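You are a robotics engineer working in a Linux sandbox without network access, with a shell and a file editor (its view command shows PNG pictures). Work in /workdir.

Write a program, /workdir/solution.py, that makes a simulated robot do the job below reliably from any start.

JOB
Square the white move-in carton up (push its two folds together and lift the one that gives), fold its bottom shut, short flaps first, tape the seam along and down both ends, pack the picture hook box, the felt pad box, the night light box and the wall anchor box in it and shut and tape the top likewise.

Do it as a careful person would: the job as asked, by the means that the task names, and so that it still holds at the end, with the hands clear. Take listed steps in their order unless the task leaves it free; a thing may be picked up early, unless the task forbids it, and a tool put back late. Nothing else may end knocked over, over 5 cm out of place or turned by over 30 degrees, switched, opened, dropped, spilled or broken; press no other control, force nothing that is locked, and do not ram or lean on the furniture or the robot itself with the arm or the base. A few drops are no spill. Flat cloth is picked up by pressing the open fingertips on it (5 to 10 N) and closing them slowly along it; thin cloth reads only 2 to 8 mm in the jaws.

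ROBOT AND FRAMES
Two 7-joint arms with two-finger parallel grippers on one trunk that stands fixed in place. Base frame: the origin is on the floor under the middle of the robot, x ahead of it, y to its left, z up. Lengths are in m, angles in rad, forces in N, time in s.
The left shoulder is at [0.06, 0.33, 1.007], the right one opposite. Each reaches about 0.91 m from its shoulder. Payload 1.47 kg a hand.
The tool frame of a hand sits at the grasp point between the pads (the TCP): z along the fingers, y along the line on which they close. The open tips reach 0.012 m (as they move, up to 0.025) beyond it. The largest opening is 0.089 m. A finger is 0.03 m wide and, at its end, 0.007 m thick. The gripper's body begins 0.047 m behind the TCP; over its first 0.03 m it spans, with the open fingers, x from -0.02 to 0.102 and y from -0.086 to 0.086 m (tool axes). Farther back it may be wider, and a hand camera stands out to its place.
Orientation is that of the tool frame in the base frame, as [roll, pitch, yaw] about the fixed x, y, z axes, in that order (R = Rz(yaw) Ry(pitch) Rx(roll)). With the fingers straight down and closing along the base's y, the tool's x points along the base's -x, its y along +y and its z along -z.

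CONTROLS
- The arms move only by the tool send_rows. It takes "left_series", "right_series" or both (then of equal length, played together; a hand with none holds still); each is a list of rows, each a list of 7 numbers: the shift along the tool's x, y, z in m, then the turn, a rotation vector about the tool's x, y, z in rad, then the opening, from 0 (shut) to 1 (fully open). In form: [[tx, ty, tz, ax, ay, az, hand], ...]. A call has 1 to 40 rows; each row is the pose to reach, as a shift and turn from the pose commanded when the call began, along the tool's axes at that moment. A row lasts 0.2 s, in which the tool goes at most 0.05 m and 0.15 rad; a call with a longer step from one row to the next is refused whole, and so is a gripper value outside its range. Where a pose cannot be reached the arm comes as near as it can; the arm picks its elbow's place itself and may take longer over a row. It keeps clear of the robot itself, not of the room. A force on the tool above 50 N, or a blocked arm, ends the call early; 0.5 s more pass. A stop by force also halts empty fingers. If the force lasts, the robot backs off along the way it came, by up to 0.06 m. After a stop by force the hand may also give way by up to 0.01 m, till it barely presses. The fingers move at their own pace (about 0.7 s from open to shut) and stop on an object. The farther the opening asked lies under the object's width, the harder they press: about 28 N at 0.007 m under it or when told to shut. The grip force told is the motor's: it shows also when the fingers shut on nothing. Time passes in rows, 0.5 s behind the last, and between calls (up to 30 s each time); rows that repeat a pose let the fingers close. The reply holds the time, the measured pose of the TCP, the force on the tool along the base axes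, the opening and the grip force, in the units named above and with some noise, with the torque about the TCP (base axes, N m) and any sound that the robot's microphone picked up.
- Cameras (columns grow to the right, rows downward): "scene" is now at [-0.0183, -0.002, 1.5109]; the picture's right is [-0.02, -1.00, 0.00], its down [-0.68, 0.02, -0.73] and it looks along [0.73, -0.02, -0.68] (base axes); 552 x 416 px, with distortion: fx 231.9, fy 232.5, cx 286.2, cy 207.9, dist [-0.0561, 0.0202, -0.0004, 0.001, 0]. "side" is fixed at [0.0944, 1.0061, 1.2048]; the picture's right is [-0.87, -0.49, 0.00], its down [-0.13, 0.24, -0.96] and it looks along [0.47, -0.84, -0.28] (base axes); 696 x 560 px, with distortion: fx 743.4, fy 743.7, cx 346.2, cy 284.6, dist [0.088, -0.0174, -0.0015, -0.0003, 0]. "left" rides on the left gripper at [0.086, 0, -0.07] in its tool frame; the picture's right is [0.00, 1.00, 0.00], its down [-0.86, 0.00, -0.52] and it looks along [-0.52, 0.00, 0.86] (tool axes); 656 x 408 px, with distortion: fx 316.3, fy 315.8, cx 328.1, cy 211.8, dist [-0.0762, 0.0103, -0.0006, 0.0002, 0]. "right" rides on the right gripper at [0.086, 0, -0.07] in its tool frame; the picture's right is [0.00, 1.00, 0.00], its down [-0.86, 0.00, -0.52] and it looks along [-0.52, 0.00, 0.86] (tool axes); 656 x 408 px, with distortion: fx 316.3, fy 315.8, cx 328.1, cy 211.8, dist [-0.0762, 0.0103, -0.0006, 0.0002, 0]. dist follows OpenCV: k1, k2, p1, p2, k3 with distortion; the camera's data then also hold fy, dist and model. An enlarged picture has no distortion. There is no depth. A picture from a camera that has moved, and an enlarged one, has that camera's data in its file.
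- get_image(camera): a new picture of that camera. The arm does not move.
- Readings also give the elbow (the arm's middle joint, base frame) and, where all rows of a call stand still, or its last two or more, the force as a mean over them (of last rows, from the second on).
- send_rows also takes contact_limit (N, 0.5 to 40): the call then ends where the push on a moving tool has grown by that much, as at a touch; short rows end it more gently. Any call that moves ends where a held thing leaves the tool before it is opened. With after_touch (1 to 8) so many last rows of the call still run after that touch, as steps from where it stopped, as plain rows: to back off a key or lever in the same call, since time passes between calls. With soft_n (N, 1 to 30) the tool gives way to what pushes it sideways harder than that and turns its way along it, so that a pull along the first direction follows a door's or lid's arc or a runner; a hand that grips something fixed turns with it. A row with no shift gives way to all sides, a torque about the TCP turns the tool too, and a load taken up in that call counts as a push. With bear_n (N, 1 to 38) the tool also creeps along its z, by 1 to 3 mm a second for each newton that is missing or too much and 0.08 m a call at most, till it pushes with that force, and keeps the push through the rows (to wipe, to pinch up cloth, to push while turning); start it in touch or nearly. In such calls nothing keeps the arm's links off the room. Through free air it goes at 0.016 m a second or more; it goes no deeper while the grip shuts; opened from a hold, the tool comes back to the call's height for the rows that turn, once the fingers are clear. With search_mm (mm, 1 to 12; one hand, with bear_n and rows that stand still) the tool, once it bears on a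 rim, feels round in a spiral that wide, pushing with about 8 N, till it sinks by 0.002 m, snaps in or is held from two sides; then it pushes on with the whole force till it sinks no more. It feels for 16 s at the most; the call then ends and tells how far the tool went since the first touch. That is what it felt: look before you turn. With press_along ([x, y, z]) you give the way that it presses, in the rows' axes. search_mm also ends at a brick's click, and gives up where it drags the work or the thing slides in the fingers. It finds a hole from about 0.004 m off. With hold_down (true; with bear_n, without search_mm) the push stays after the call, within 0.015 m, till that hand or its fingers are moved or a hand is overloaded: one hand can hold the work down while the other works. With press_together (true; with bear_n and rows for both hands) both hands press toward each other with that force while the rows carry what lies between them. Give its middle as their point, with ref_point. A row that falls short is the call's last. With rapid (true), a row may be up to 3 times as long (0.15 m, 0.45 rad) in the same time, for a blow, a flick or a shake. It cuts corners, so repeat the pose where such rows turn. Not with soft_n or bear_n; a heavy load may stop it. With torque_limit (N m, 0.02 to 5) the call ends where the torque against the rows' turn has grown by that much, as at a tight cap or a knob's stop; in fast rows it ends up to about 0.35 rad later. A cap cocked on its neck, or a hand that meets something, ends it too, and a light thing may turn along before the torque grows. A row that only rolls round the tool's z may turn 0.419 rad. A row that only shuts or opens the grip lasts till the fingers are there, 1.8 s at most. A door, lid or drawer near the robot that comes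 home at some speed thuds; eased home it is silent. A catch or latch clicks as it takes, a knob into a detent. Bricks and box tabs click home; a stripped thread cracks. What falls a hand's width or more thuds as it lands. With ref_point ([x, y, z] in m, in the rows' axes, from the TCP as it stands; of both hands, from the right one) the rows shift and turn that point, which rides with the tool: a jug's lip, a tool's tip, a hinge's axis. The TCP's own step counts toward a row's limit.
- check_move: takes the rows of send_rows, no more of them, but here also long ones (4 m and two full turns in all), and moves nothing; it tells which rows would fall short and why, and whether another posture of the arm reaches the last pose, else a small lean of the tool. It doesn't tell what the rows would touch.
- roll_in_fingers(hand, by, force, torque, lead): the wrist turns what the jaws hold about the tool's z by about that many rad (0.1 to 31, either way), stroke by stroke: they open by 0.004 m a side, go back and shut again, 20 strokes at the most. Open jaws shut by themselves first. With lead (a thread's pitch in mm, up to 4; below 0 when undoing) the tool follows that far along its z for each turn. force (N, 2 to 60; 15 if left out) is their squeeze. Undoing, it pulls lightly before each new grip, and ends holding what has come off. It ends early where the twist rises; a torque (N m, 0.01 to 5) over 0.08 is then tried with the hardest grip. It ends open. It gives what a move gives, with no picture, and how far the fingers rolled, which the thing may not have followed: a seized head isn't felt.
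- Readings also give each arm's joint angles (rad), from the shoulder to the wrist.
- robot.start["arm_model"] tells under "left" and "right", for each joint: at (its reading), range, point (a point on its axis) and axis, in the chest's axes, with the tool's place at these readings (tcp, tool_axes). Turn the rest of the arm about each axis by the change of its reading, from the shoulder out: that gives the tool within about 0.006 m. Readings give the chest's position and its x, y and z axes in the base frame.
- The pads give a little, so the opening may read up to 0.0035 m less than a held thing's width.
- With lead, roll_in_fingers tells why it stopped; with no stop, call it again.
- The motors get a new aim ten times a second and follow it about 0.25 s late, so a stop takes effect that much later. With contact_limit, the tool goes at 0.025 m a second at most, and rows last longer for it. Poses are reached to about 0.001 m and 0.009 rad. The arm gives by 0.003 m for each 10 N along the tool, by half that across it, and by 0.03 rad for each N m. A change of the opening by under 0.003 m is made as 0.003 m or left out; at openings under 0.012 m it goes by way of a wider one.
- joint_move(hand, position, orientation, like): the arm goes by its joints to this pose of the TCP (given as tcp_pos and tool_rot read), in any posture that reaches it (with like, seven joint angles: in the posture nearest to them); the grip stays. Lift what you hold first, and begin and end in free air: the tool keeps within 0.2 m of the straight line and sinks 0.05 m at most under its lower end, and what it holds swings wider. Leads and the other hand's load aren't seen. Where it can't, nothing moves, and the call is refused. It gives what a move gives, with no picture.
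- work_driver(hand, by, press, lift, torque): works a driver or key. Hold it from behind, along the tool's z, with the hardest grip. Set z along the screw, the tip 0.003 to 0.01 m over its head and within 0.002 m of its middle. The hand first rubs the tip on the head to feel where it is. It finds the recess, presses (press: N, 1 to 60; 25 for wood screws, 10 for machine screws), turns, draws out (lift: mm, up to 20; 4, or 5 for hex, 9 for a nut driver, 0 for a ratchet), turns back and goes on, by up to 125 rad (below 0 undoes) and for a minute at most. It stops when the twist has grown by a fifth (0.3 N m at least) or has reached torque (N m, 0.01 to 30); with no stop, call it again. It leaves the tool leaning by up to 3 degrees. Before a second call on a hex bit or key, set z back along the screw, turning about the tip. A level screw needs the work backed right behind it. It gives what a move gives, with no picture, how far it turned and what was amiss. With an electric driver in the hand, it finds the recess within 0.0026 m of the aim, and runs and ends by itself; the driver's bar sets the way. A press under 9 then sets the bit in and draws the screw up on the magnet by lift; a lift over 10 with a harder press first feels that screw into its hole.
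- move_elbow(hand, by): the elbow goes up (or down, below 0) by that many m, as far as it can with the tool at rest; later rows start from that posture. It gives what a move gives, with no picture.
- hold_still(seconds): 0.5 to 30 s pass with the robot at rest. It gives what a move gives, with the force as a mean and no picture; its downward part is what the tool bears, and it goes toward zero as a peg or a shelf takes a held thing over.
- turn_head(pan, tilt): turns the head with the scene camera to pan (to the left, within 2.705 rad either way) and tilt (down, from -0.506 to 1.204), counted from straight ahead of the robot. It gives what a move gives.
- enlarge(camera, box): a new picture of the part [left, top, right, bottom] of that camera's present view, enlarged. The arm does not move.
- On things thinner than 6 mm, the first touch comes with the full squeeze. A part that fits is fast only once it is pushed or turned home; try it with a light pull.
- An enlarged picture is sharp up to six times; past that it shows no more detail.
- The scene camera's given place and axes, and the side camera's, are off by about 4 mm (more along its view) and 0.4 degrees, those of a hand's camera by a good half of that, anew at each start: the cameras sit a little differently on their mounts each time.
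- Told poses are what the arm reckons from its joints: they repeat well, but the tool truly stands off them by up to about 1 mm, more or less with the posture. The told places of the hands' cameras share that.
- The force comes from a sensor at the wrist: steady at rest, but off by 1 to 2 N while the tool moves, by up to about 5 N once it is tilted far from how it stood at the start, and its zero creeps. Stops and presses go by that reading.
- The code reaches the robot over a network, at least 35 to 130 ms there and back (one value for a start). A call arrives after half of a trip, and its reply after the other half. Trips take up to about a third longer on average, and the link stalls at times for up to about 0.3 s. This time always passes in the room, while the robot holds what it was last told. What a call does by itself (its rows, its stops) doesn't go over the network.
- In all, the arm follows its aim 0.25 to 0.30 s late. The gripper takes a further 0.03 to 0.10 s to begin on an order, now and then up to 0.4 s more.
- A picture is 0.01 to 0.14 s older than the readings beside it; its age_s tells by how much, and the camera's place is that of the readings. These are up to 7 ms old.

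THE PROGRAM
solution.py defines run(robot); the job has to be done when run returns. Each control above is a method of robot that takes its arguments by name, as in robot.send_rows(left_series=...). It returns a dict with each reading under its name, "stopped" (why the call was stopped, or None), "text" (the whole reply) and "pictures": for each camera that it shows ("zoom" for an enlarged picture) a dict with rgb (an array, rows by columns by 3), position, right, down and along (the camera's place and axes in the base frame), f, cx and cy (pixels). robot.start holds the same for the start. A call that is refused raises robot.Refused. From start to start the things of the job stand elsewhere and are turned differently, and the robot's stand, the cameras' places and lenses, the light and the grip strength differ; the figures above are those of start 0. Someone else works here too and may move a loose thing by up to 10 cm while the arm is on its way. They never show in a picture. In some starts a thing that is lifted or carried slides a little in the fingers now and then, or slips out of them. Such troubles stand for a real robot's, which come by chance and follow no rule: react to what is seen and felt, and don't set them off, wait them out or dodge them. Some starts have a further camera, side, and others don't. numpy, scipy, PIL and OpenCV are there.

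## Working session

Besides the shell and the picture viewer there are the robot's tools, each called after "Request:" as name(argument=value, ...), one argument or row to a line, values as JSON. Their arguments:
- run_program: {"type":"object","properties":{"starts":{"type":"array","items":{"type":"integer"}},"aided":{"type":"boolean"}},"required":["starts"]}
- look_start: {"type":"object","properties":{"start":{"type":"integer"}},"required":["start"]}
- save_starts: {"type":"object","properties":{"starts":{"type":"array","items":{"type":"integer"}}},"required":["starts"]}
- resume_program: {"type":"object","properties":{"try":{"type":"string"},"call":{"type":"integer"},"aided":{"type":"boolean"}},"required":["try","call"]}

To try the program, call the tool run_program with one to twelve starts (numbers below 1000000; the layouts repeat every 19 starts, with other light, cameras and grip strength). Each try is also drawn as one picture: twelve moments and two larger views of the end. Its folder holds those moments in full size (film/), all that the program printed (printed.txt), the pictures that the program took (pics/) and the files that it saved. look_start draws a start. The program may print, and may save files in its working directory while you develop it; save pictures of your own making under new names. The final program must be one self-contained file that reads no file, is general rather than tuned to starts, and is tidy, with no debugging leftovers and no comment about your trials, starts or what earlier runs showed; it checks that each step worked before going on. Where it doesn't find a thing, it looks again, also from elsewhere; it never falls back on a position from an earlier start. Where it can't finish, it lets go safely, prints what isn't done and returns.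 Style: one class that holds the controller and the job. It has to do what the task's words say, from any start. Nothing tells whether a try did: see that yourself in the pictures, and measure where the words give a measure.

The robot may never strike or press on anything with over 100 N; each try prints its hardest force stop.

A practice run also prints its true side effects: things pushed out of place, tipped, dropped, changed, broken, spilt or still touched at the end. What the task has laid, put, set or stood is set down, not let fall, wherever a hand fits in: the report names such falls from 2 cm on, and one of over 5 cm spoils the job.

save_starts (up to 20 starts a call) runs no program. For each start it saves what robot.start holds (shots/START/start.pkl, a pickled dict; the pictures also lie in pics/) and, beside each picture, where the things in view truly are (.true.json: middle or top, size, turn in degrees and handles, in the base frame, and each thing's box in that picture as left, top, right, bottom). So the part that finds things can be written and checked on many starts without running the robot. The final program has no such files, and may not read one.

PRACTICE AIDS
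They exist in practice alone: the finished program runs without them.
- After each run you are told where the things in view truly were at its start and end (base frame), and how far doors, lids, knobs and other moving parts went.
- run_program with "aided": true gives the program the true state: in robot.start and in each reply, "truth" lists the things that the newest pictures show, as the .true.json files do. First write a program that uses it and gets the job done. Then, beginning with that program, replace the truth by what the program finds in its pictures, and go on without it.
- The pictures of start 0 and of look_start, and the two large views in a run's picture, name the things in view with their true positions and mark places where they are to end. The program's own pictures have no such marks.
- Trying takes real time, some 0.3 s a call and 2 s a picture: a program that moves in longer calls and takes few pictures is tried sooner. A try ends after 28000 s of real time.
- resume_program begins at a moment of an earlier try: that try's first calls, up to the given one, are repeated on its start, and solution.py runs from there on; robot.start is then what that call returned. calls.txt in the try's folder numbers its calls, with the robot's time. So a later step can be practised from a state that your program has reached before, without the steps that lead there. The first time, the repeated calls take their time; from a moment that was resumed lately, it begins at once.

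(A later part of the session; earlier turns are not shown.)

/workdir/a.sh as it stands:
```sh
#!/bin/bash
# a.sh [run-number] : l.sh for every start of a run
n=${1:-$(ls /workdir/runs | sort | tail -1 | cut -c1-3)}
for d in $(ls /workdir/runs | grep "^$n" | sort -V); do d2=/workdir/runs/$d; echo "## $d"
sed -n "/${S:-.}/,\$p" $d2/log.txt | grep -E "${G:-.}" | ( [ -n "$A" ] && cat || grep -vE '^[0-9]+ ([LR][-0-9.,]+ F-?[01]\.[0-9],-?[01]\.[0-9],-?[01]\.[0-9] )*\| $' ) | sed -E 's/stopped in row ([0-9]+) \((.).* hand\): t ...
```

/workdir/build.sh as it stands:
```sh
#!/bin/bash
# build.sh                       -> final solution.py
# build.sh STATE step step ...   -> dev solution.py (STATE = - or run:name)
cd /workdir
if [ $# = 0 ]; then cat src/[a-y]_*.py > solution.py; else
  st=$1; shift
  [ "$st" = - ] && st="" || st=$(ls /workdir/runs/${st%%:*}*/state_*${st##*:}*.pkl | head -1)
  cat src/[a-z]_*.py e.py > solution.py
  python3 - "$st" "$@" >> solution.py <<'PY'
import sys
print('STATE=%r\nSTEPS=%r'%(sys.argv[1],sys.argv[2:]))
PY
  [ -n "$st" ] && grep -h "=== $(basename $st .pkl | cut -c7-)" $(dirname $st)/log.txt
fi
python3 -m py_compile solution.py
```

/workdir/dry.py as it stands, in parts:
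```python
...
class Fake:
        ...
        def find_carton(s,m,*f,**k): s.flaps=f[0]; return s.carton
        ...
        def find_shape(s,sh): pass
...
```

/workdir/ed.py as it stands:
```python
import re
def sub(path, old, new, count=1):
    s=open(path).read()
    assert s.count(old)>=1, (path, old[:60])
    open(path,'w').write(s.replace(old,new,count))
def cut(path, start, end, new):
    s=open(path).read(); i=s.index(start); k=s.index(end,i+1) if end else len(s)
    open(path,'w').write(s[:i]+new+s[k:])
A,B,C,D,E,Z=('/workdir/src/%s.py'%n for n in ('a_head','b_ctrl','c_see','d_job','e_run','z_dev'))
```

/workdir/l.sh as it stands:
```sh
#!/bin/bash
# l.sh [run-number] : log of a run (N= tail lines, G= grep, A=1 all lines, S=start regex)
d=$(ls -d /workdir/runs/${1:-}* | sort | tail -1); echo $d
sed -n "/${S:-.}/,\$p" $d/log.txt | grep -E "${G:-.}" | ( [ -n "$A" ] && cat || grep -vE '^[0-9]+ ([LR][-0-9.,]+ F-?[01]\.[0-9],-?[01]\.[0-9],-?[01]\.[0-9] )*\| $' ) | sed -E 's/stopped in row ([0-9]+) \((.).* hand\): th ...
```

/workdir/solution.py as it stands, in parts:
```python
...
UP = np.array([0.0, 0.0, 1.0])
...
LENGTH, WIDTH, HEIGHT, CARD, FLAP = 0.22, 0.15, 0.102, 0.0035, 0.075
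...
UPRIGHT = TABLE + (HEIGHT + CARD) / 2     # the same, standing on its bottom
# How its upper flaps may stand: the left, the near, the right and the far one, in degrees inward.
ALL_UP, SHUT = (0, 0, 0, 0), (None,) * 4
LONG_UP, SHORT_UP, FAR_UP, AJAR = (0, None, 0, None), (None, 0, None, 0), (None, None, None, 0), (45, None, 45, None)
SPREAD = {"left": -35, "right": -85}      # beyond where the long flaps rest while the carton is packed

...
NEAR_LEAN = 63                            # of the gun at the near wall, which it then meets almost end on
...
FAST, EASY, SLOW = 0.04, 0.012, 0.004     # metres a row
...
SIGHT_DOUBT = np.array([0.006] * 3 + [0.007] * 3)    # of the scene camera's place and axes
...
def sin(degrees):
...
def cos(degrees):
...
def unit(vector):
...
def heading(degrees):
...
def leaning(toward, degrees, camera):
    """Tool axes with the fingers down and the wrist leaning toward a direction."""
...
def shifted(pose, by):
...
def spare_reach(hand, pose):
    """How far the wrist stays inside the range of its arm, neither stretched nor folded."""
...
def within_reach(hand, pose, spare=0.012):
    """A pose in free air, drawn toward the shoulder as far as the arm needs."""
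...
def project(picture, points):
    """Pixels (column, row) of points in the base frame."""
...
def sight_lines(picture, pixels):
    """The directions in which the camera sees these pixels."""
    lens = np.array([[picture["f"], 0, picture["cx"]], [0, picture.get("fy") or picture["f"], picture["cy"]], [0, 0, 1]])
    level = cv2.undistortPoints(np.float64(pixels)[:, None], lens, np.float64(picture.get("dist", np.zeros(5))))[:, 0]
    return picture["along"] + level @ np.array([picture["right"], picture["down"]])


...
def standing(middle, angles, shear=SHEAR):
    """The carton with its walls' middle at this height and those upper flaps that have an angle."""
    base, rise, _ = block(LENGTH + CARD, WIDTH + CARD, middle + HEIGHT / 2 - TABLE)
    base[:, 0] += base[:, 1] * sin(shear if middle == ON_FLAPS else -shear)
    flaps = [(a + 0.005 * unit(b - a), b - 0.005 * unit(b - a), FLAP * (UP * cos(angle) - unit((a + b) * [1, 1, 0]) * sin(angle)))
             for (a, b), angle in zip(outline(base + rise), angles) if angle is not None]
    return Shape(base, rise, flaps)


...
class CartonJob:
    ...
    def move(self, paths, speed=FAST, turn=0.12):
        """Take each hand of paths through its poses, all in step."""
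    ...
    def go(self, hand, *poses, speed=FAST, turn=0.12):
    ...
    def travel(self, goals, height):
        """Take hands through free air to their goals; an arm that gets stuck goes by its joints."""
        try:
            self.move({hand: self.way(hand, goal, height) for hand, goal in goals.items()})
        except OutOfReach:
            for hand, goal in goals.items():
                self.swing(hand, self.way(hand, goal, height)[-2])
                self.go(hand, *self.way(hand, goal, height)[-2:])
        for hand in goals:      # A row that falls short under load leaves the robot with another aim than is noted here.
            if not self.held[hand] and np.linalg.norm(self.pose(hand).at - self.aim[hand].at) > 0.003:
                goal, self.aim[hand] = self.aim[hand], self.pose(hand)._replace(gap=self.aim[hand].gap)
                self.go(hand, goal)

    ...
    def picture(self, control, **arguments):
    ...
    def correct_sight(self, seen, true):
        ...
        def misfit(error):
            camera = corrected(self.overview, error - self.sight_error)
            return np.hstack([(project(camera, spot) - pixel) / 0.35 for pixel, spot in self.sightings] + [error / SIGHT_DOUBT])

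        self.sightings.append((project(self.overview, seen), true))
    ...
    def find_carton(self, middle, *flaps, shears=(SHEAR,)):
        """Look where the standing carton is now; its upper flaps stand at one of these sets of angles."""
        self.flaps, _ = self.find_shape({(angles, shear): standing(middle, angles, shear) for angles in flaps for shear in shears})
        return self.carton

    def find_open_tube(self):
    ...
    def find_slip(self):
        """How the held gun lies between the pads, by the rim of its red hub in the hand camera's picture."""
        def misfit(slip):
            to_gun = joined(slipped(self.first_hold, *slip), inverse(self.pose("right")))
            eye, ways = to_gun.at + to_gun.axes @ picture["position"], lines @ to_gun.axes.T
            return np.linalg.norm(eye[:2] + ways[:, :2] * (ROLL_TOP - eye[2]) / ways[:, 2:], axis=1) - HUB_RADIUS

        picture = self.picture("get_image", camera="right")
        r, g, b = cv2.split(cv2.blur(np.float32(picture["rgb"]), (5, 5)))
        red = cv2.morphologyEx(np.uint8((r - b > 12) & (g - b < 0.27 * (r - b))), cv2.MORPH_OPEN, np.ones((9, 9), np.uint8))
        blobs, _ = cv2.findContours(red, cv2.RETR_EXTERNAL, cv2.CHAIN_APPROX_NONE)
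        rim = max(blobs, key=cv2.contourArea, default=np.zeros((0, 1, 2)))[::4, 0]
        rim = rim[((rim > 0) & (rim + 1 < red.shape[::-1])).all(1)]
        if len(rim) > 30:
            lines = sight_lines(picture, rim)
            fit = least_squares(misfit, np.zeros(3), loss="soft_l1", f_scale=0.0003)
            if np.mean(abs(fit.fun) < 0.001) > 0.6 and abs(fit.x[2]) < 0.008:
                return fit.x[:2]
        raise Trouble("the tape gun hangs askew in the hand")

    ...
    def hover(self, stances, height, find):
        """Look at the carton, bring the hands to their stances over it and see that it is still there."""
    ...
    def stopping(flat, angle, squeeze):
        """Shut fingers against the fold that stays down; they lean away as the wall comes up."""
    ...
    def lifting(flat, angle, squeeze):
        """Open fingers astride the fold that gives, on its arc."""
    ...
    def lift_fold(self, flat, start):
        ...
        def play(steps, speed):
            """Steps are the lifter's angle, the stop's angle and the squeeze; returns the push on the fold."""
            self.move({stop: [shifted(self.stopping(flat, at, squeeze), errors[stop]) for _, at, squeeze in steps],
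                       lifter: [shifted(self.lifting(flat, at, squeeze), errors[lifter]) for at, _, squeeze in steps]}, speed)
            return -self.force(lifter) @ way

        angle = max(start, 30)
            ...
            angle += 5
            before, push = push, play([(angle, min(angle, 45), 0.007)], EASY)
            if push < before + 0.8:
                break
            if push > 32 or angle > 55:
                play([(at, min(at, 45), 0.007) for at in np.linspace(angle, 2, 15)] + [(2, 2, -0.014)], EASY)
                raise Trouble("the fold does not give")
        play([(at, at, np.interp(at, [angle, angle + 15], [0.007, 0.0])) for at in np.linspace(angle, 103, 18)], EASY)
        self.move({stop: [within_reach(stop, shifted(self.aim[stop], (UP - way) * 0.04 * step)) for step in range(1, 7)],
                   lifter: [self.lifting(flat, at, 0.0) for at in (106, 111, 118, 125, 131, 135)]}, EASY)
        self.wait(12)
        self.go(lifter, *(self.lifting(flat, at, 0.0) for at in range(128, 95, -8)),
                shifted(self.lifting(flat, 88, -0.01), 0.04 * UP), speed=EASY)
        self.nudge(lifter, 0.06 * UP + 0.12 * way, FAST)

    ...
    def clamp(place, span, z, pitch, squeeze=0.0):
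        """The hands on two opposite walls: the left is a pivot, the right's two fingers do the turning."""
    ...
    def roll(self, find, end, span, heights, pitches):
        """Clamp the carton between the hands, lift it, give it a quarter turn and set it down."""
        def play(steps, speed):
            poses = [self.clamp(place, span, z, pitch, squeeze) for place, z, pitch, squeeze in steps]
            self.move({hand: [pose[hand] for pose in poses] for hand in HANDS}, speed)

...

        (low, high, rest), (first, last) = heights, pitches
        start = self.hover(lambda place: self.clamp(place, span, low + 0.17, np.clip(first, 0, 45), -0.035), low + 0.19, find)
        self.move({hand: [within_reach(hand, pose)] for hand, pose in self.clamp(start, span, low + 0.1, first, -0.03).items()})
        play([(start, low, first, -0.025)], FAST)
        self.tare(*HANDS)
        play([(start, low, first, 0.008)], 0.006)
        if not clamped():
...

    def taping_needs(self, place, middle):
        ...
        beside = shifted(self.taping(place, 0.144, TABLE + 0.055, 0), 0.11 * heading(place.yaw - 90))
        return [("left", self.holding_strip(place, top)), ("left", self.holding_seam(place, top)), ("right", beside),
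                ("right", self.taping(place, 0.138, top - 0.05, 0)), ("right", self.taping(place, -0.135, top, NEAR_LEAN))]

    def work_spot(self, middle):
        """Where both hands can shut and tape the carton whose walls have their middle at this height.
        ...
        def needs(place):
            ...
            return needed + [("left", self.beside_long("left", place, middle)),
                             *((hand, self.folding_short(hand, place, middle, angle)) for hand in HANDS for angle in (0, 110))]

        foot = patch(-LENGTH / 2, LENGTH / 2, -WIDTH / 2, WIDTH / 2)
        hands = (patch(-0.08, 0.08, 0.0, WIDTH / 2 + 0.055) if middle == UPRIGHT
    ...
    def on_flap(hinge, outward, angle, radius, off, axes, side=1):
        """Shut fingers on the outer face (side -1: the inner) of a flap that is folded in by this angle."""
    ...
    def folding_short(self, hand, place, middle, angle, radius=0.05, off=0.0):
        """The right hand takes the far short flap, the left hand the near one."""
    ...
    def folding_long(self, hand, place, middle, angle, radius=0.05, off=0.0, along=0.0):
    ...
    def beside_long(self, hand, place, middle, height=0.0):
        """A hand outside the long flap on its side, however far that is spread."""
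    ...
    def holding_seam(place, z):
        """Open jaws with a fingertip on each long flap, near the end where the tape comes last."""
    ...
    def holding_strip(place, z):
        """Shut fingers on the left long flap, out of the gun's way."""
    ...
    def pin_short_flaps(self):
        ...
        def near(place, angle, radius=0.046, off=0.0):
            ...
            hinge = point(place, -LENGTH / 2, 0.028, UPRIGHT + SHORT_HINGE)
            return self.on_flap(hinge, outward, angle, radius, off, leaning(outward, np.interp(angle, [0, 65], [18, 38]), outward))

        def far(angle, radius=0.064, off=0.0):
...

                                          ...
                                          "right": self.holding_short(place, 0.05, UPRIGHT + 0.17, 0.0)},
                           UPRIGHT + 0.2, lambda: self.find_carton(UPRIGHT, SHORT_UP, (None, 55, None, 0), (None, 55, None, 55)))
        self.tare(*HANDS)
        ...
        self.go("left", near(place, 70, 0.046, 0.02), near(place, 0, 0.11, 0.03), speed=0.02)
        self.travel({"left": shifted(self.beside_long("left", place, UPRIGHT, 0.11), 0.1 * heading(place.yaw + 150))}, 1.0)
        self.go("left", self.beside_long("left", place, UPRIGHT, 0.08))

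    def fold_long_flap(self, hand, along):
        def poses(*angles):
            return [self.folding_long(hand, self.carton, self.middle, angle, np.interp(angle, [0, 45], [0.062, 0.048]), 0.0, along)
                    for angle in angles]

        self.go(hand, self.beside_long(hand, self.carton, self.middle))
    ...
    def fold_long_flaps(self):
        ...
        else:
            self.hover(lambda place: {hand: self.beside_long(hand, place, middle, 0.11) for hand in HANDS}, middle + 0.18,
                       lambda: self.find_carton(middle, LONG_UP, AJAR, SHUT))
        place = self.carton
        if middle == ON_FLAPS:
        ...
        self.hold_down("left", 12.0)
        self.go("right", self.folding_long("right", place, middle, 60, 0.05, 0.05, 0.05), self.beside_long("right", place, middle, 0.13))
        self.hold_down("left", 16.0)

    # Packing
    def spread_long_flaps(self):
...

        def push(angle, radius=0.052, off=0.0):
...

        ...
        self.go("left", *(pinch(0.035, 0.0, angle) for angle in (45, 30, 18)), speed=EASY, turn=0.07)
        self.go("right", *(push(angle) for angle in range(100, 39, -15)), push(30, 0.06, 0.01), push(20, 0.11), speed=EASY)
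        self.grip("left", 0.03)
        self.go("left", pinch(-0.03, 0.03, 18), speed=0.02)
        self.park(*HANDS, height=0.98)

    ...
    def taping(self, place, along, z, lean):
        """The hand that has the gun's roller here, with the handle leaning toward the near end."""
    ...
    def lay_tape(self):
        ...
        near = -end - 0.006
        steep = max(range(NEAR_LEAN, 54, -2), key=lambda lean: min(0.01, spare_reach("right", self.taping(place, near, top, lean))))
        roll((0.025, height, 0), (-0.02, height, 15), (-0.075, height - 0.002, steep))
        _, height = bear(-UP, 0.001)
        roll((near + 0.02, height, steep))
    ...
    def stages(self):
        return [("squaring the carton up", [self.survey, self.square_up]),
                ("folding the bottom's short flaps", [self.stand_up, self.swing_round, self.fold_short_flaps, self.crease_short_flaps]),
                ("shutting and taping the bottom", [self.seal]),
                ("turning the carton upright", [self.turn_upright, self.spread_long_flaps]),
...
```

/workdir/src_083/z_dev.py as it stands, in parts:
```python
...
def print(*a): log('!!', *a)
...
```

```bash
cd /workdir && python3 - <<'E'
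from ed import *
sub(A,'''    lens = np.array([[picture["f"], 0, picture["cx"]], [0, picture.get("fy") or picture["f"], picture["cy"]], [0, 0, 1]])
''','''    lens = np.array([[picture["f"], 0, picture["cx"]],
                     [0, picture.get("fy") or picture["f"], picture["cy"]],
                     [0, 0, 1]])
''')
sub(A,'''    flaps = [(a + 0.005 * unit(b - a), b - 0.005 * unit(b - a), FLAP * (UP * cos(angle) - unit((a + b) * [1, 1, 0]) * sin(angle)))
''','''    flaps = [(a + 0.005 * unit(b - a), b - 0.005 * unit(b - a),
              FLAP * (UP * cos(angle) - unit((a + b) * [1, 1, 0]) * sin(angle)))
''')
sub(A,'''ALL_UP, SHUT = (0, 0, 0, 0), (None,) * 4
LONG_UP, SHORT_UP, FAR_UP, AJAR = (0, None, 0, None), (None, 0, None, 0), (None, None, None, 0), (45, None, 45, None)
''','''ALL_UP, LONG_UP, SHORT_UP = (0, 0, 0, 0), (0, None, 0, None), (None, 0, None, 0)
FAR_UP, AJAR, SHUT = (None, None, None, 0), (45, None, 45, None), (None,) * 4
SHORT_SPRUNG = ((None, 55, None, 0), (None, 55, None, 55))
''')
sub(B,'''        for hand in goals:      # A row that falls short under load leaves the robot with another aim than is noted here.
''','''        for hand in goals:      # A row that falls short under load leaves the robot with another aim than is noted.
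''')
sub(C,'''            return np.hstack([(project(camera, spot) - pixel) / 0.35 for pixel, spot in self.sightings] + [error / SIGHT_DOUBT])
''','''            misses = [(project(camera, spot) - pixel) / 0.35 for pixel, spot in self.sightings]
            return np.hstack([*misses, error / SIGHT_DOUBT])
''')
sub(C,'''        self.flaps, _ = self.find_shape({(angles, shear): standing(middle, angles, shear) for angles in flaps for shear in shears})
''','''        self.flaps, _ = self.find_shape({(angles, shear): standing(middle, angles, shear)
                                         for angles in flaps for shear in shears})
''')
sub(C,'''        red = cv2.morphologyEx(np.uint8((r - b > 12) & (g - b < 0.27 * (r - b))), cv2.MORPH_OPEN, np.ones((9, 9), np.uint8))
''','''        red = np.uint8((r - b > 12) & (g - b < 0.27 * (r - b)))
        red = cv2.morphologyEx(red, cv2.MORPH_OPEN, np.ones((9, 9), np.uint8))
''')
sub(D,'''            self.move({stop: [shifted(self.stopping(flat, at, squeeze), errors[stop]) for _, at, squeeze in steps],
                       lifter: [shifted(self.lifting(flat, at, squeeze), errors[lifter]) for at, _, squeeze in steps]}, speed)
''','''            self.move({stop: [shifted(self.stopping(flat, at, squeeze), errors[stop]) for _, at, squeeze in steps],
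                       lifter: [shifted(self.lifting(flat, at, squeeze), errors[lifter]) for at, _, squeeze in steps]},
                      speed)
''')
sub(D,'''        self.move({stop: [within_reach(stop, shifted(self.aim[stop], (UP - way) * 0.04 * step)) for step in range(1, 7)],
                   lifter: [self.lifting(flat, at, 0.0) for at in (106, 111, 118, 125, 131, 135)]}, EASY)
''','''        retreat = [within_reach(stop, shifted(self.aim[stop], (UP - way) * 0.04 * step)) for step in range(1, 7)]
        self.move({stop: retreat, lifter: [self.lifting(flat, at, 0.0) for at in (106, 111, 118, 125, 131, 135)]}, EASY)
''')
sub(D,'''        start = self.hover(lambda place: self.clamp(place, span, low + 0.17, np.clip(first, 0, 45), -0.035), low + 0.19, find)
        self.move({hand: [within_reach(hand, pose)] for hand, pose in self.clamp(start, span, low + 0.1, first, -0.03).items()})
''','''        start = self.hover(lambda place: self.clamp(place, span, low + 0.17, np.clip(first, 0, 45), -0.035),
                           low + 0.19, find)
        astride = self.clamp(start, span, low + 0.1, first, -0.03)
        self.move({hand: [within_reach(hand, astride[hand])] for hand in HANDS})
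''')
sub(D,'''        return [("left", self.holding_strip(place, top)), ("left", self.holding_seam(place, top)), ("right", beside),
                ("right", self.taping(place, 0.138, top - 0.05, 0)), ("right", self.taping(place, -0.135, top, NEAR_LEAN))]
''','''        return [("left", self.holding_strip(place, top)), ("left", self.holding_seam(place, top)), ("right", beside),
                ("right", self.taping(place, 0.138, top - 0.05, 0)),
                ("right", self.taping(place, -0.135, top, NEAR_LEAN))]
''')
sub(D,'''                             *((hand, self.folding_short(hand, place, middle, angle)) for hand in HANDS for angle in (0, 110))]
''','''                             *((hand, self.folding_short(hand, place, middle, angle))
                               for hand in HANDS for angle in (0, 110))]
''')
sub(D,'''            return self.on_flap(hinge, outward, angle, radius, off, leaning(outward, np.interp(angle, [0, 65], [18, 38]), outward))
''','''            axes = leaning(outward, np.interp(angle, [0, 65], [18, 38]), outward)
            return self.on_flap(hinge, outward, angle, radius, off, axes)
''')
sub(D,'''lambda: self.find_carton(UPRIGHT, SHORT_UP, (None, 55, None, 0), (None, 55, None, 55)))''','''lambda: self.find_carton(UPRIGHT, SHORT_UP, *SHORT_SPRUNG))''')
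sub(D,'''        self.travel({"left": shifted(self.beside_long("left", place, UPRIGHT, 0.11), 0.1 * heading(place.yaw + 150))}, 1.0)
''','''        outside = shifted(self.beside_long("left", place, UPRIGHT, 0.11), 0.1 * heading(place.yaw + 150))
        self.travel({"left": outside}, 1.0)
''')
sub(D,'''            return [self.folding_long(hand, self.carton, self.middle, angle, np.interp(angle, [0, 45], [0.062, 0.048]), 0.0, along)
                    for angle in angles]
''','''            return [self.folding_long(hand, self.carton, self.middle, angle, radius, 0.0, along)
                    for angle, radius in zip(angles, np.interp(angles, [0, 45], [0.062, 0.048]))]
''')
sub(D,'''            self.hover(lambda place: {hand: self.beside_long(hand, place, middle, 0.11) for hand in HANDS}, middle + 0.18,
                       lambda: self.find_carton(middle, LONG_UP, AJAR, SHUT))
''','''            self.hover(lambda place: {hand: self.beside_long(hand, place, middle, 0.11) for hand in HANDS},
                       middle + 0.18, lambda: self.find_carton(middle, LONG_UP, AJAR, SHUT))
''')
sub(D,'''        self.go("right", self.folding_long("right", place, middle, 60, 0.05, 0.05, 0.05), self.beside_long("right", place, middle, 0.13))
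''','''        self.go("right", self.folding_long("right", place, middle, 60, 0.05, 0.05, 0.05),
                self.beside_long("right", place, middle, 0.13))
''')
sub(D,'''        self.go("right", *(push(angle) for angle in range(100, 39, -15)), push(30, 0.06, 0.01), push(20, 0.11), speed=EASY)
''','''        self.go("right", *(push(angle) for angle in range(100, 39, -15)), push(30, 0.06, 0.01), push(20, 0.11),
                speed=EASY)
''')
sub(D,'''        steep = max(range(NEAR_LEAN, 54, -2), key=lambda lean: min(0.01, spare_reach("right", self.taping(place, near, top, lean))))
''','''        steep = max(range(NEAR_LEAN, 54, -2),
                    key=lambda lean: min(0.01, spare_reach("right", self.taping(place, near, top, lean))))
''')
sub(E,'''                ("folding the bottom's short flaps", [self.stand_up, self.swing_round, self.fold_short_flaps, self.crease_short_flaps]),
''','''                ("standing it bottom up", [self.stand_up, self.swing_round]),
                ("folding the bottom's short flaps", [self.fold_short_flaps, self.crease_short_flaps]),
''')
E
./build.sh - 0: && awk 'length>120{print FILENAME":"FNR": "length}' src/[a-e]_*.py; timeout 550 python3 -W ignore dry.py 0 3 16 2>&1 | tail -8; ./build.sh
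python3 - <<'E'
import ast,re
src=open('/workdir/solution.py').read(); t=ast.parse(src)
names=[n.name for n in ast.walk(t) if isinstance(n,(ast.FunctionDef,ast.ClassDef))]
names+=[x.id for n in t.body if isinstance(n,ast.Assign) for tt in n.targets for x in ast.walk(tt) if isinstance(x,ast.Name)]
names+=set(re.findall(r'self\.(\w+)',src))
print('used once:',[n for n in set(names) if len(re.findall(r'\b'+n+r'\b',src))<2])
E
```

```text
    self.fold_long_flaps()
    ~~~~~~~~~~~~~~~~~~~~^^
  File "solution.py", line 1318, in fold_long_flaps
    self.pin_short_flaps()
    ~~~~~~~~~~~~~~~~~~~~^^
  File "solution.py", line 1292, in pin_short_flaps
    raise Trouble("a finger has landed on the far flap's rim")
Trouble: a finger has landed on the far flap's rim
used once: ['__init__', 'run']
```

```bash
cd /workdir && cat dry.py | head -70; sed -n 372,432p src/d_job.py
```

```text
# dry run of the dev solution.py on a kinematic fake robot: python3 dry.py [starts]
import os,sys,pickle,json,glob,inspect,tempfile
os.chdir(tempfile.mkdtemp()); G={}
exec(compile(open('/workdir/solution.py').read(),'solution.py','exec'),G); globals().update({k:v for k,v in G.items() if k!='print'})
def truth(n):
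    T={}
    for f in glob.glob('/workdir/shots/%d/pics/*.true.json'%n):
        d=json.load(open(f)); d=d if isinstance(d,list) else d.get('things',d)
        for t in d: T[t['name']]=t
    return T
class Fake:
    class Refused(Exception): pass
    def __init__(s,n):
        s.start=pickle.load(open('/workdir/shots/%d/start.pkl'%n,'rb')); s.r=dict(s.start); s.worst={}; s.calls=0
    def rep(s,**k): s.calls+=1; return dict(s.r,text='heard rip snap',stopped=None,**k)
    def send_rows(s,**a):
        for h in HANDS:
            rows=a.get(h+'_series')
            if not rows: continue
            assert len(rows)<=40
            at=np.array(s.r[h+'_tcp_pos']); R=Rotation.from_euler('xyz',s.r[h+'_tool_rot']); last=np.zeros(6)
            for r in rows:
                assert np.linalg.norm(r[:3]-last[:3])<=.0501; last=np.array(r[:6])
                p=Pose(at+R.apply(r[:3]),(R*Rotation.from_rotvec(r[3:6])).as_matrix()); sp=float(spare_reach(h,p))
                if sp<0:
                    key=next(f.function for f in inspect.stack()[1:] if f.function not in('call','send','move','go','nudge','travel','play','roll','hover','touch'))+'.'+h[0]; s.worst[key]=min(s.worst.get(key,(1,)),(round(sp,3),round(float(p.at[2]),2)))
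            s.r[h+'_tcp_pos']=p.at; s.r[h+'_tool_rot']=Rotation.from_matrix(p.axes).as_euler('xyz'); s.r[h+'_finger_force']=20
            s.r[h+'_width']=r[6]*OPEN+.005 if r[6]>0.01 else 0.023
            tw=swing_twist(p.axes)[1]; tw=LEAST_TWIST[h]+(tw-LEAST_TWIST[h])%360
            s.r[h+'_joint angles']=[0]*6+[SIDES[h]*math.radians(tw-bearing(p.at-SHOULDERS[h]))]
        return s.rep()
    def hold_still(s,**a): return s.rep()
    turn_head=hold_still
    def get_image(s,camera,**a): return s.rep(pictures={camera:s.start['pictures'][camera]})
    enlarge=get_image
def play(n):
    T=truth(n); rob=Fake(n); G['fit_edges']=lambda p,e,g,*a:(g,0.9)
    def tp(name): t=T[name]; return Place(*t['centre'][:2],t['yaw'])
    class J(G['Dev']):
        def force(s,h): return np.array([0.,9,-5])
        def press(s,*a,**k): return True
        def touch(s,h,by,newtons=2.0): s.nudge(h,by*(1 if newtons==4 else .5)); return newtons!=4
        def find_flat(s): return FL
        def find_gun(s): return GU
        def find_box(s,box): return s.aside.get(box) or tp(box.name)
        def put_aside(s,h):
            b=s.held[h]; super().put_aside(h); s.aside[b]=s.lastspot; rob.worst['aside '+b.name[:4]+h[0]]=tuple(np.round(s.lastspot,2).tolist())
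        def best_spot(s,wish,yaws,zones,foot,poses,swept=None,butt=None):
            r=s.lastspot=super().best_spot(wish,yaws,zones,foot,poses,swept,butt)
            if butt is not None and os.environ.get('V'): print('   ',np.round(r,2),'room %.3f foot %.3f butt %.2f'%(s.room(placed(r,zones)[None])[0],placed(r,foot)[:,0].min()-s.table_edge,np.linalg.norm(placed(r,butt)-SHOULDERS['right'])),np.round([1000*spare_reach(h,p) for h,p in poses(r)]).astype(int))
            return r
        def find_tube(s): s.k=getattr(s,'k',0)+1; return 2 if s.k==1 else 86
        def find_carton(s,m,*f,**k): s.flaps=f[0]; return s.carton
        def check_tape(s): pass
        def find_slip(s): return np.zeros(2)
        def stays_put(s): return True
        def find_shape(s,sh): pass
        def lies_inside(s,*a): return True
        def save(s,name): pass
        def map_table(s,flat=None):
            taken=np.zeros(MAP_SHAPE,np.uint8)
            def put(pl,l,w): a,c=local(pl,MAP); taken[(abs(a)<l/2)&(abs(c)<w/2)]=1
            put(Place(*np.mean([T[b.name]['centre'][:2] for b in BOXES],0),T[BOXES[0].name]['yaw']),.2,.23); put(Place(*point(GU,-.035)[:2],GU.yaw),.31,.09)
            if flat: super().map_table(flat)
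            put(Place(PLAC[n]+.2,-.2,0),.4,.45)
            if not flat: put(s.carton,.26,.3)
            s.clearance=MAP_CELL*(cv2.distanceTransform(1-taken,cv2.DIST_L2,5)-cv2.distanceTransform(taken,cv2.DIST_L2,5))
    FL,GU=LAY[n]; J.aside={}; j=J(rob)
    for _,steps in j.stages():
        for st in steps:

        self.hover(lambda place: {hand: self.folding_short(hand, place, ON_FLAPS, 0, 0.11, 0.014) for hand in HANDS},
                   ON_FLAPS + 0.16, lambda: self.find_carton(ON_FLAPS, LONG_UP))
        play([(20, 0.1), (50, 0.052)], 0.02)
        play([(angle, 0.052) for angle in np.linspace(60, 156, 10)], 0.008)
        self.wait(10)
        play([(angle,) for angle in np.linspace(156, 70, 6)] + [(20, 0.1)], EASY)

    def pin_short_flaps(self):
        """Fold the top's near flap, then the far one with jaws so wide that they end up holding both down."""
        def near(place, angle, radius=0.046, off=0.0):
            outward = -heading(place.yaw)
            hinge = point(place, -LENGTH / 2, 0.028, UPRIGHT + SHORT_HINGE)
            axes = leaning(outward, np.interp(angle, [0, 65], [18, 38]), outward)
            return self.on_flap(hinge, outward, angle, radius, off, axes)

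        def far(angle, radius=0.064, off=0.0):
            off += CARD / 2
            return self.holding_short(place, (LENGTH - OPEN) / 2 - radius * sin(angle) + off * cos(angle),
                                      UPRIGHT + SHORT_HINGE + radius * cos(angle) + off * sin(angle))

        stack = FLOOR + BOXES[0].height + BOXES[2].height
        place = self.hover(lambda place: {"left": shifted(near(place, 0, 0.11, 0.03), 0.06 * heading(place.yaw + 90)),
                                          "right": self.holding_short(place, 0.05, UPRIGHT + 0.17, 0.0)},
                           UPRIGHT + 0.2, lambda: self.find_carton(UPRIGHT, SHORT_UP, *SHORT_SPRUNG))
        self.tare(*HANDS)
        if self.flaps[1] == 0:
            self.go("right", self.holding_short(place, 0.05, stack + 0.015, 0.0), speed=0.025)
            self.go("right", self.holding_short(place, 0.05, stack + 0.002, 0.0), speed=SLOW)
            self.hold_down("right", 10.0, 0.0004)
        self.go("left", near(place, 0, 0.055, 0.02), speed=0.02)
        self.go("left", *(near(place, angle) for angle in range(0, 101, 10)), speed=0.008)
        self.dwell("left", 0.5)
        self.press("left", -UP, 11.0, 0.018)
        self.go("right", self.holding_short(place, 0.05, UPRIGHT + 0.17, 0.0), speed=0.03)
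        place = self.carton = self.glimpse(standing(UPRIGHT, FAR_UP), 0.03, 7) or place     # The push slides it.
        self.go("right", far(0, 0.11, 0.02), speed=0.03)
        self.grip("right", OPEN)
        self.tare("right")
        self.go("right", far(0, 0.064, 0.02), speed=EASY)
        if self.force("right") @ UP < -3.0:
            raise Trouble("a finger has landed on the far flap's rim")
        self.go("right", *(far(angle) for angle in range(0, 97, 8)), speed=0.008)
        self.dwell("right", 0.5)
        self.hold_down("right", 13.0, 0.0006, 0.035)
        self.go("left", near(place, 70, 0.046, 0.02), near(place, 0, 0.11, 0.03), speed=0.02)
        outside = shifted(self.beside_long("left", place, UPRIGHT, 0.11), 0.1 * heading(place.yaw + 150))
        self.travel({"left": outside}, 1.0)
        self.go("left", self.beside_long("left", place, UPRIGHT, 0.08))

    def fold_long_flap(self, hand, along):
        def poses(*angles):
            return [self.folding_long(hand, self.carton, self.middle, angle, radius, 0.0, along)
                    for angle, radius in zip(angles, np.interp(angles, [0, 45], [0.062, 0.048]))]

        self.go(hand, self.beside_long(hand, self.carton, self.middle))
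        self.tare(hand)
        self.go(hand, *poses(*range(SPREAD[hand], 0, 10) if self.middle == UPRIGHT else (), 0), speed=EASY)
        for angles in ((10, 20), (30, 40), (55, 70, 85, 95)):
            self.go(hand, *poses(*angles), speed=0.008)
            if np.linalg.norm(self.force(hand)) > 22:
```

```bash
cd /workdir && sed -i 's/return np.array(\[0.,9,-5\])/return np.array([0.,9,-2.5])/' dry.py && ./build.sh - 0: && timeout 500 python3 -W ignore dry.py 0 3 16 2>&1 | tail -8; ./build.sh 083_start54:s13 pin_short_flaps withdraw '13:'
```

```text
0 351 sw=(0.63,-0.15,-14.0) tu=(0.63,-0.15,-14.0)
3 366 sw=(0.62,-0.18,-14.0) tu=(0.6,-0.18,-10.0) aside walll=(0.58,0.28,-20.0)
16 340 sw=(0.64,-0.14,-14.0) tu=(0.64,-0.13,-14.0)
=== s13 call 332 t=714 carton (0.6270,-0.1530,-14.2) L-0.5,-0.1,-0.3,1.8,-0.0,1.4,-0.7 R-0.7,-0.1,-0.1,1.8,-0.0,1.4,-0.8
```

Request:
resume_program(
  try="083_start54",
  call=332,
  aided=true,
)

```text
start 54: the program ran to its end; ended at 1011 s after 168 calls; force stops 0; side effects: none; picture: runs/085_start54/film.png
truly, at the start (base frame, m): white move-in carton middle [0.625, -0.072, 0.742], turned -79.0 degrees; picture hook box middle [0.588, 0.306, 0.766], turned -56.0 degrees; white move-in carton inside top [0.581, -0.08, 0.818], turned -79.0 degrees; felt pad box middle [0.653, 0.21, 0.763], turned -56.0 degrees; night light box middle [0.67, 0.363, 0.768], turned -56.0 degrees; wall anchor box middle [0.736, 0.267, 0.765], turned -56.0 degrees; spares board middle [0.662, 0.286, 0.744], turned -56.0 degrees; white move-in carton left bottom flap middle [0.535, -0.053, 0.748], turned to 0.0 degrees (shut 90.0, open 0.0); white move-in carton front bottom flap middle [0.538, -0.089, 0.742], turned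 to 0.0 degrees (shut 90.0, open 0.0); white move-in carton back bottom flap middle [0.566, -0.236, 0.751], turned to 0.0 degrees (shut 90.0, open 0.0); white move-in carton left wall middle [0.619, -0.037, 0.748], turned to 2.0 degrees (shut 90.0, open 0.0); white move-in carton right bottom flap middle [0.577, -0.27, 0.744], turned to -0.0 degrees (shut 90.0, open 0.0); white move-in carton back wall middle [0.654, -0.219, 0.751], turned to 178.0 degrees (shut 90.0, open 0.0); white move-in carton right wall middle [0.66, -0.254, 0.744], turned to 2.0 degrees (shut 90.0, open 0.0); white move-in carton left top flap middle [0.702, -0.021, 0.748], turned to 0.0 degrees (shut 90.0, open 0.0); white move-in carton front top flap middle [0.713, -0.055, 0.742], turned to 0.0 degrees (shut 90.0, open 0.0)
truly, at the end (base frame, m): white move-in carton middle [0.618, -0.229, 0.792], turned 163.0 degrees; night light box middle [0.682, -0.189, 0.8], turned -107.0 degrees; wall anchor box middle [0.617, -0.169, 0.79], turned -107.0 degrees
truly, parts that move: white move-in carton left bottom flap turns from 90 (shut) to 0 (open) degrees: 0 at the start, 0 to 89.9 on the way, 89.7 at the end; white move-in carton front bottom flap turns from 90 (shut) to 0 (open) degrees: 0 at the start, 0 to 90.2 on the way, 90 at the end; white move-in carton back bottom flap turns from 90 (shut) to 0 (open) degrees: 0 at the start, 0 to 90.2 on the way, 90 at the end; white move-in carton left wall turns from 90 (shut) to 0 (open) degrees: 2 at the start, 2 to 87.6 on the way, 87.5 at the end; white move-in carton right bottom flap turns from 90 (shut) to 0 (open) degrees: -0 at the start, -0 to -0 on the way, -0 at the end; white move-in carton back wall turns from 90 (shut) to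 0 (open) degrees: 178 at the start, 92.4 to 178 on the way, 92.5 at the end; white move-in carton right wall turns from 90 (shut) to 0 (open) degrees: 2 at the start, 2 to 87.6 on the way, 87.5 at the end; white move-in carton left top flap turns from 90 (shut) to 0 (open) degrees: 0 at the start, 0 to 104.7 on the way, 90 at the end
```

```bash
cd /workdir && G='=== |!!|where|File|MOVED|Error|thud|glimpse|found' W=150 ./a.sh 085; sed -n '/=== s13/,$p' runs/085_start54/log.txt | grep -E '^[0-9]+ ' | head -24 | cut -c1-120; ./build.sh; cp solution.py v/final_086.py; tail -5 solution.py
```

```text
## 085_start54
=== x0 call 332 t=714 carton (0.6270,-0.1530,-14.2) L-0.5,-0.1,-0.3,1.8,-0.0,1.4,-0.7 R-0.7,-0.1,-0.1,1.8,-0.0,1.4,-0.8
  found ((-,0,-,0),2) (0.6270,-0.1530,-14.2) lw=90 ERR -7,2,-0.2
  note glimpse (0.6314,-0.1517,-16.4) lw=87 ERR -5,2,-0.4
=== x1 call 366 t=775 carton (0.6314,-0.1517,-16.4) L0.4,0.5,0.0,1.6,0.6,0.7,1.3 R-0.1,0.5,0.3,1.9,0.1,0.7,2.0
  where
=== trouble366 call 366 t=775 carton (0.6314,-0.1517,-16.4) L0.4,0.5,0.0,1.6,0.6,0.7,1.3 R-0.1,0.5,0.3,1.9,0.1,0.7,2.0
=== s13 call 375 t=794 carton (0.6314,-0.1517,-16.4) L-0.7,-0.1,-0.0,1.8,-0.0,1.4,-0.8 R-0.5,-0.1,-0.3,1.8,-0.0,1.4,-0.7
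  found ((-,55,-,55),2) (0.6379,-0.1542,-17.2) lw=87 ERR 4,2,-0.2
  note glimpse (0.6301,-0.1518,-16.8) lw=87 ERR -5,2,0.2
  note glimpse (0.6366,-0.1563,-17.1) lw=87 ERR 2,1,-0.1
  found ((-,-,-,-),2) (0.6326,-0.1543,-17.1) lw=87 ERR -5,1,-0.1
=== end call 500 t=1011 carton (0.6326,-0.1543,-17.1) L-0.6,-0.1,-0.1,1.8,-0.0,1.4,-0.8 R-0.6,-0.1,-0.2,1.8,-0.0,1.4,-0.7
377 L0.475,0.154,1.017 F-0.1,0.0,-0.3 R0.594,-0.325,1.017 F0.2,0.2,0.1 | 
378 L0.509,-0.022,0.976 F0.4,0.0,-0.5 R0.672,-0.210,0.990 F0.0,0.1,-0.1 | 
380 L0.502,-0.083,0.921 F-0.5,-0.1,0.5 | 
381 L0.572,-0.105,0.866 F1.3,-0.2,-1.0 QL0.5,0.5,0.2,1.8,-1.1,0.4,-1.8 | rtf=95
382 | 
383 L0.572,-0.106,0.861 F1.6,-0.5,-1.8 QL0.5,0.5,0.2,1.8,-1.1,0.4,-1.8 | rtf=101
384 L0.573,-0.106,0.855 F1.3,0.3,-1.8 QL0.6,0.6,0.2,1.8,-1.1,0.3,-1.7 | rtf=108
385 R0.672,-0.210,0.990 F0.0,0.0,0.0 | 
387 R0.701,-0.217,0.965 F0.3,-0.1,0.3 | rtf=109
388 R0.701,-0.217,0.965 F0.2,0.0,0.0 | 
389 R0.702,-0.216,0.919 F0.1,0.3,-0.1 | 
390 R0.620,-0.191,0.868 F-0.8,0.2,-1.0 | ltf=80 rtf=110 ligh=0.679,-0.188,0.800/-107/0
391 R0.620,-0.191,0.851 F0.0,-0.2,-1.9 | ltf=94
392 | 
393 R0.620,-0.191,0.845 F-0.5,-0.2,-2.1 | ltf=99
394 R0.619,-0.191,0.839 F-0.7,0.4,-2.1 | ltf=104
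395 R0.621,-0.191,0.836 F-0.6,0.7,-5.6 | ligh=0.680,-0.188,0.800/-107/0
396 R0.623,-0.192,0.835 F-1.7,1.8,-8.8 | 
397 R0.624,-0.192,0.834 F-1.8,2.0,-10.5 | ltf=105 rtf=111
398 L0.483,-0.078,0.976 F-0.4,-0.3,0.6 | anch=0.613,-0.168,0.790/-107/5
399 L0.543,-0.003,1.010 F-0.3,-0.4,0.5 | 
400 L0.597,0.065,1.018 F-0.1,-0.5,0.8 | 
401 L0.665,-0.009,0.989 F-0.1,-0.4,0.3 | 
402 L0.664,-0.008,0.908 F0.2,-0.4,1.1 | 
        print("The carton is packed and taped.")


def run(robot):
    CartonJob(robot).do_job()
```

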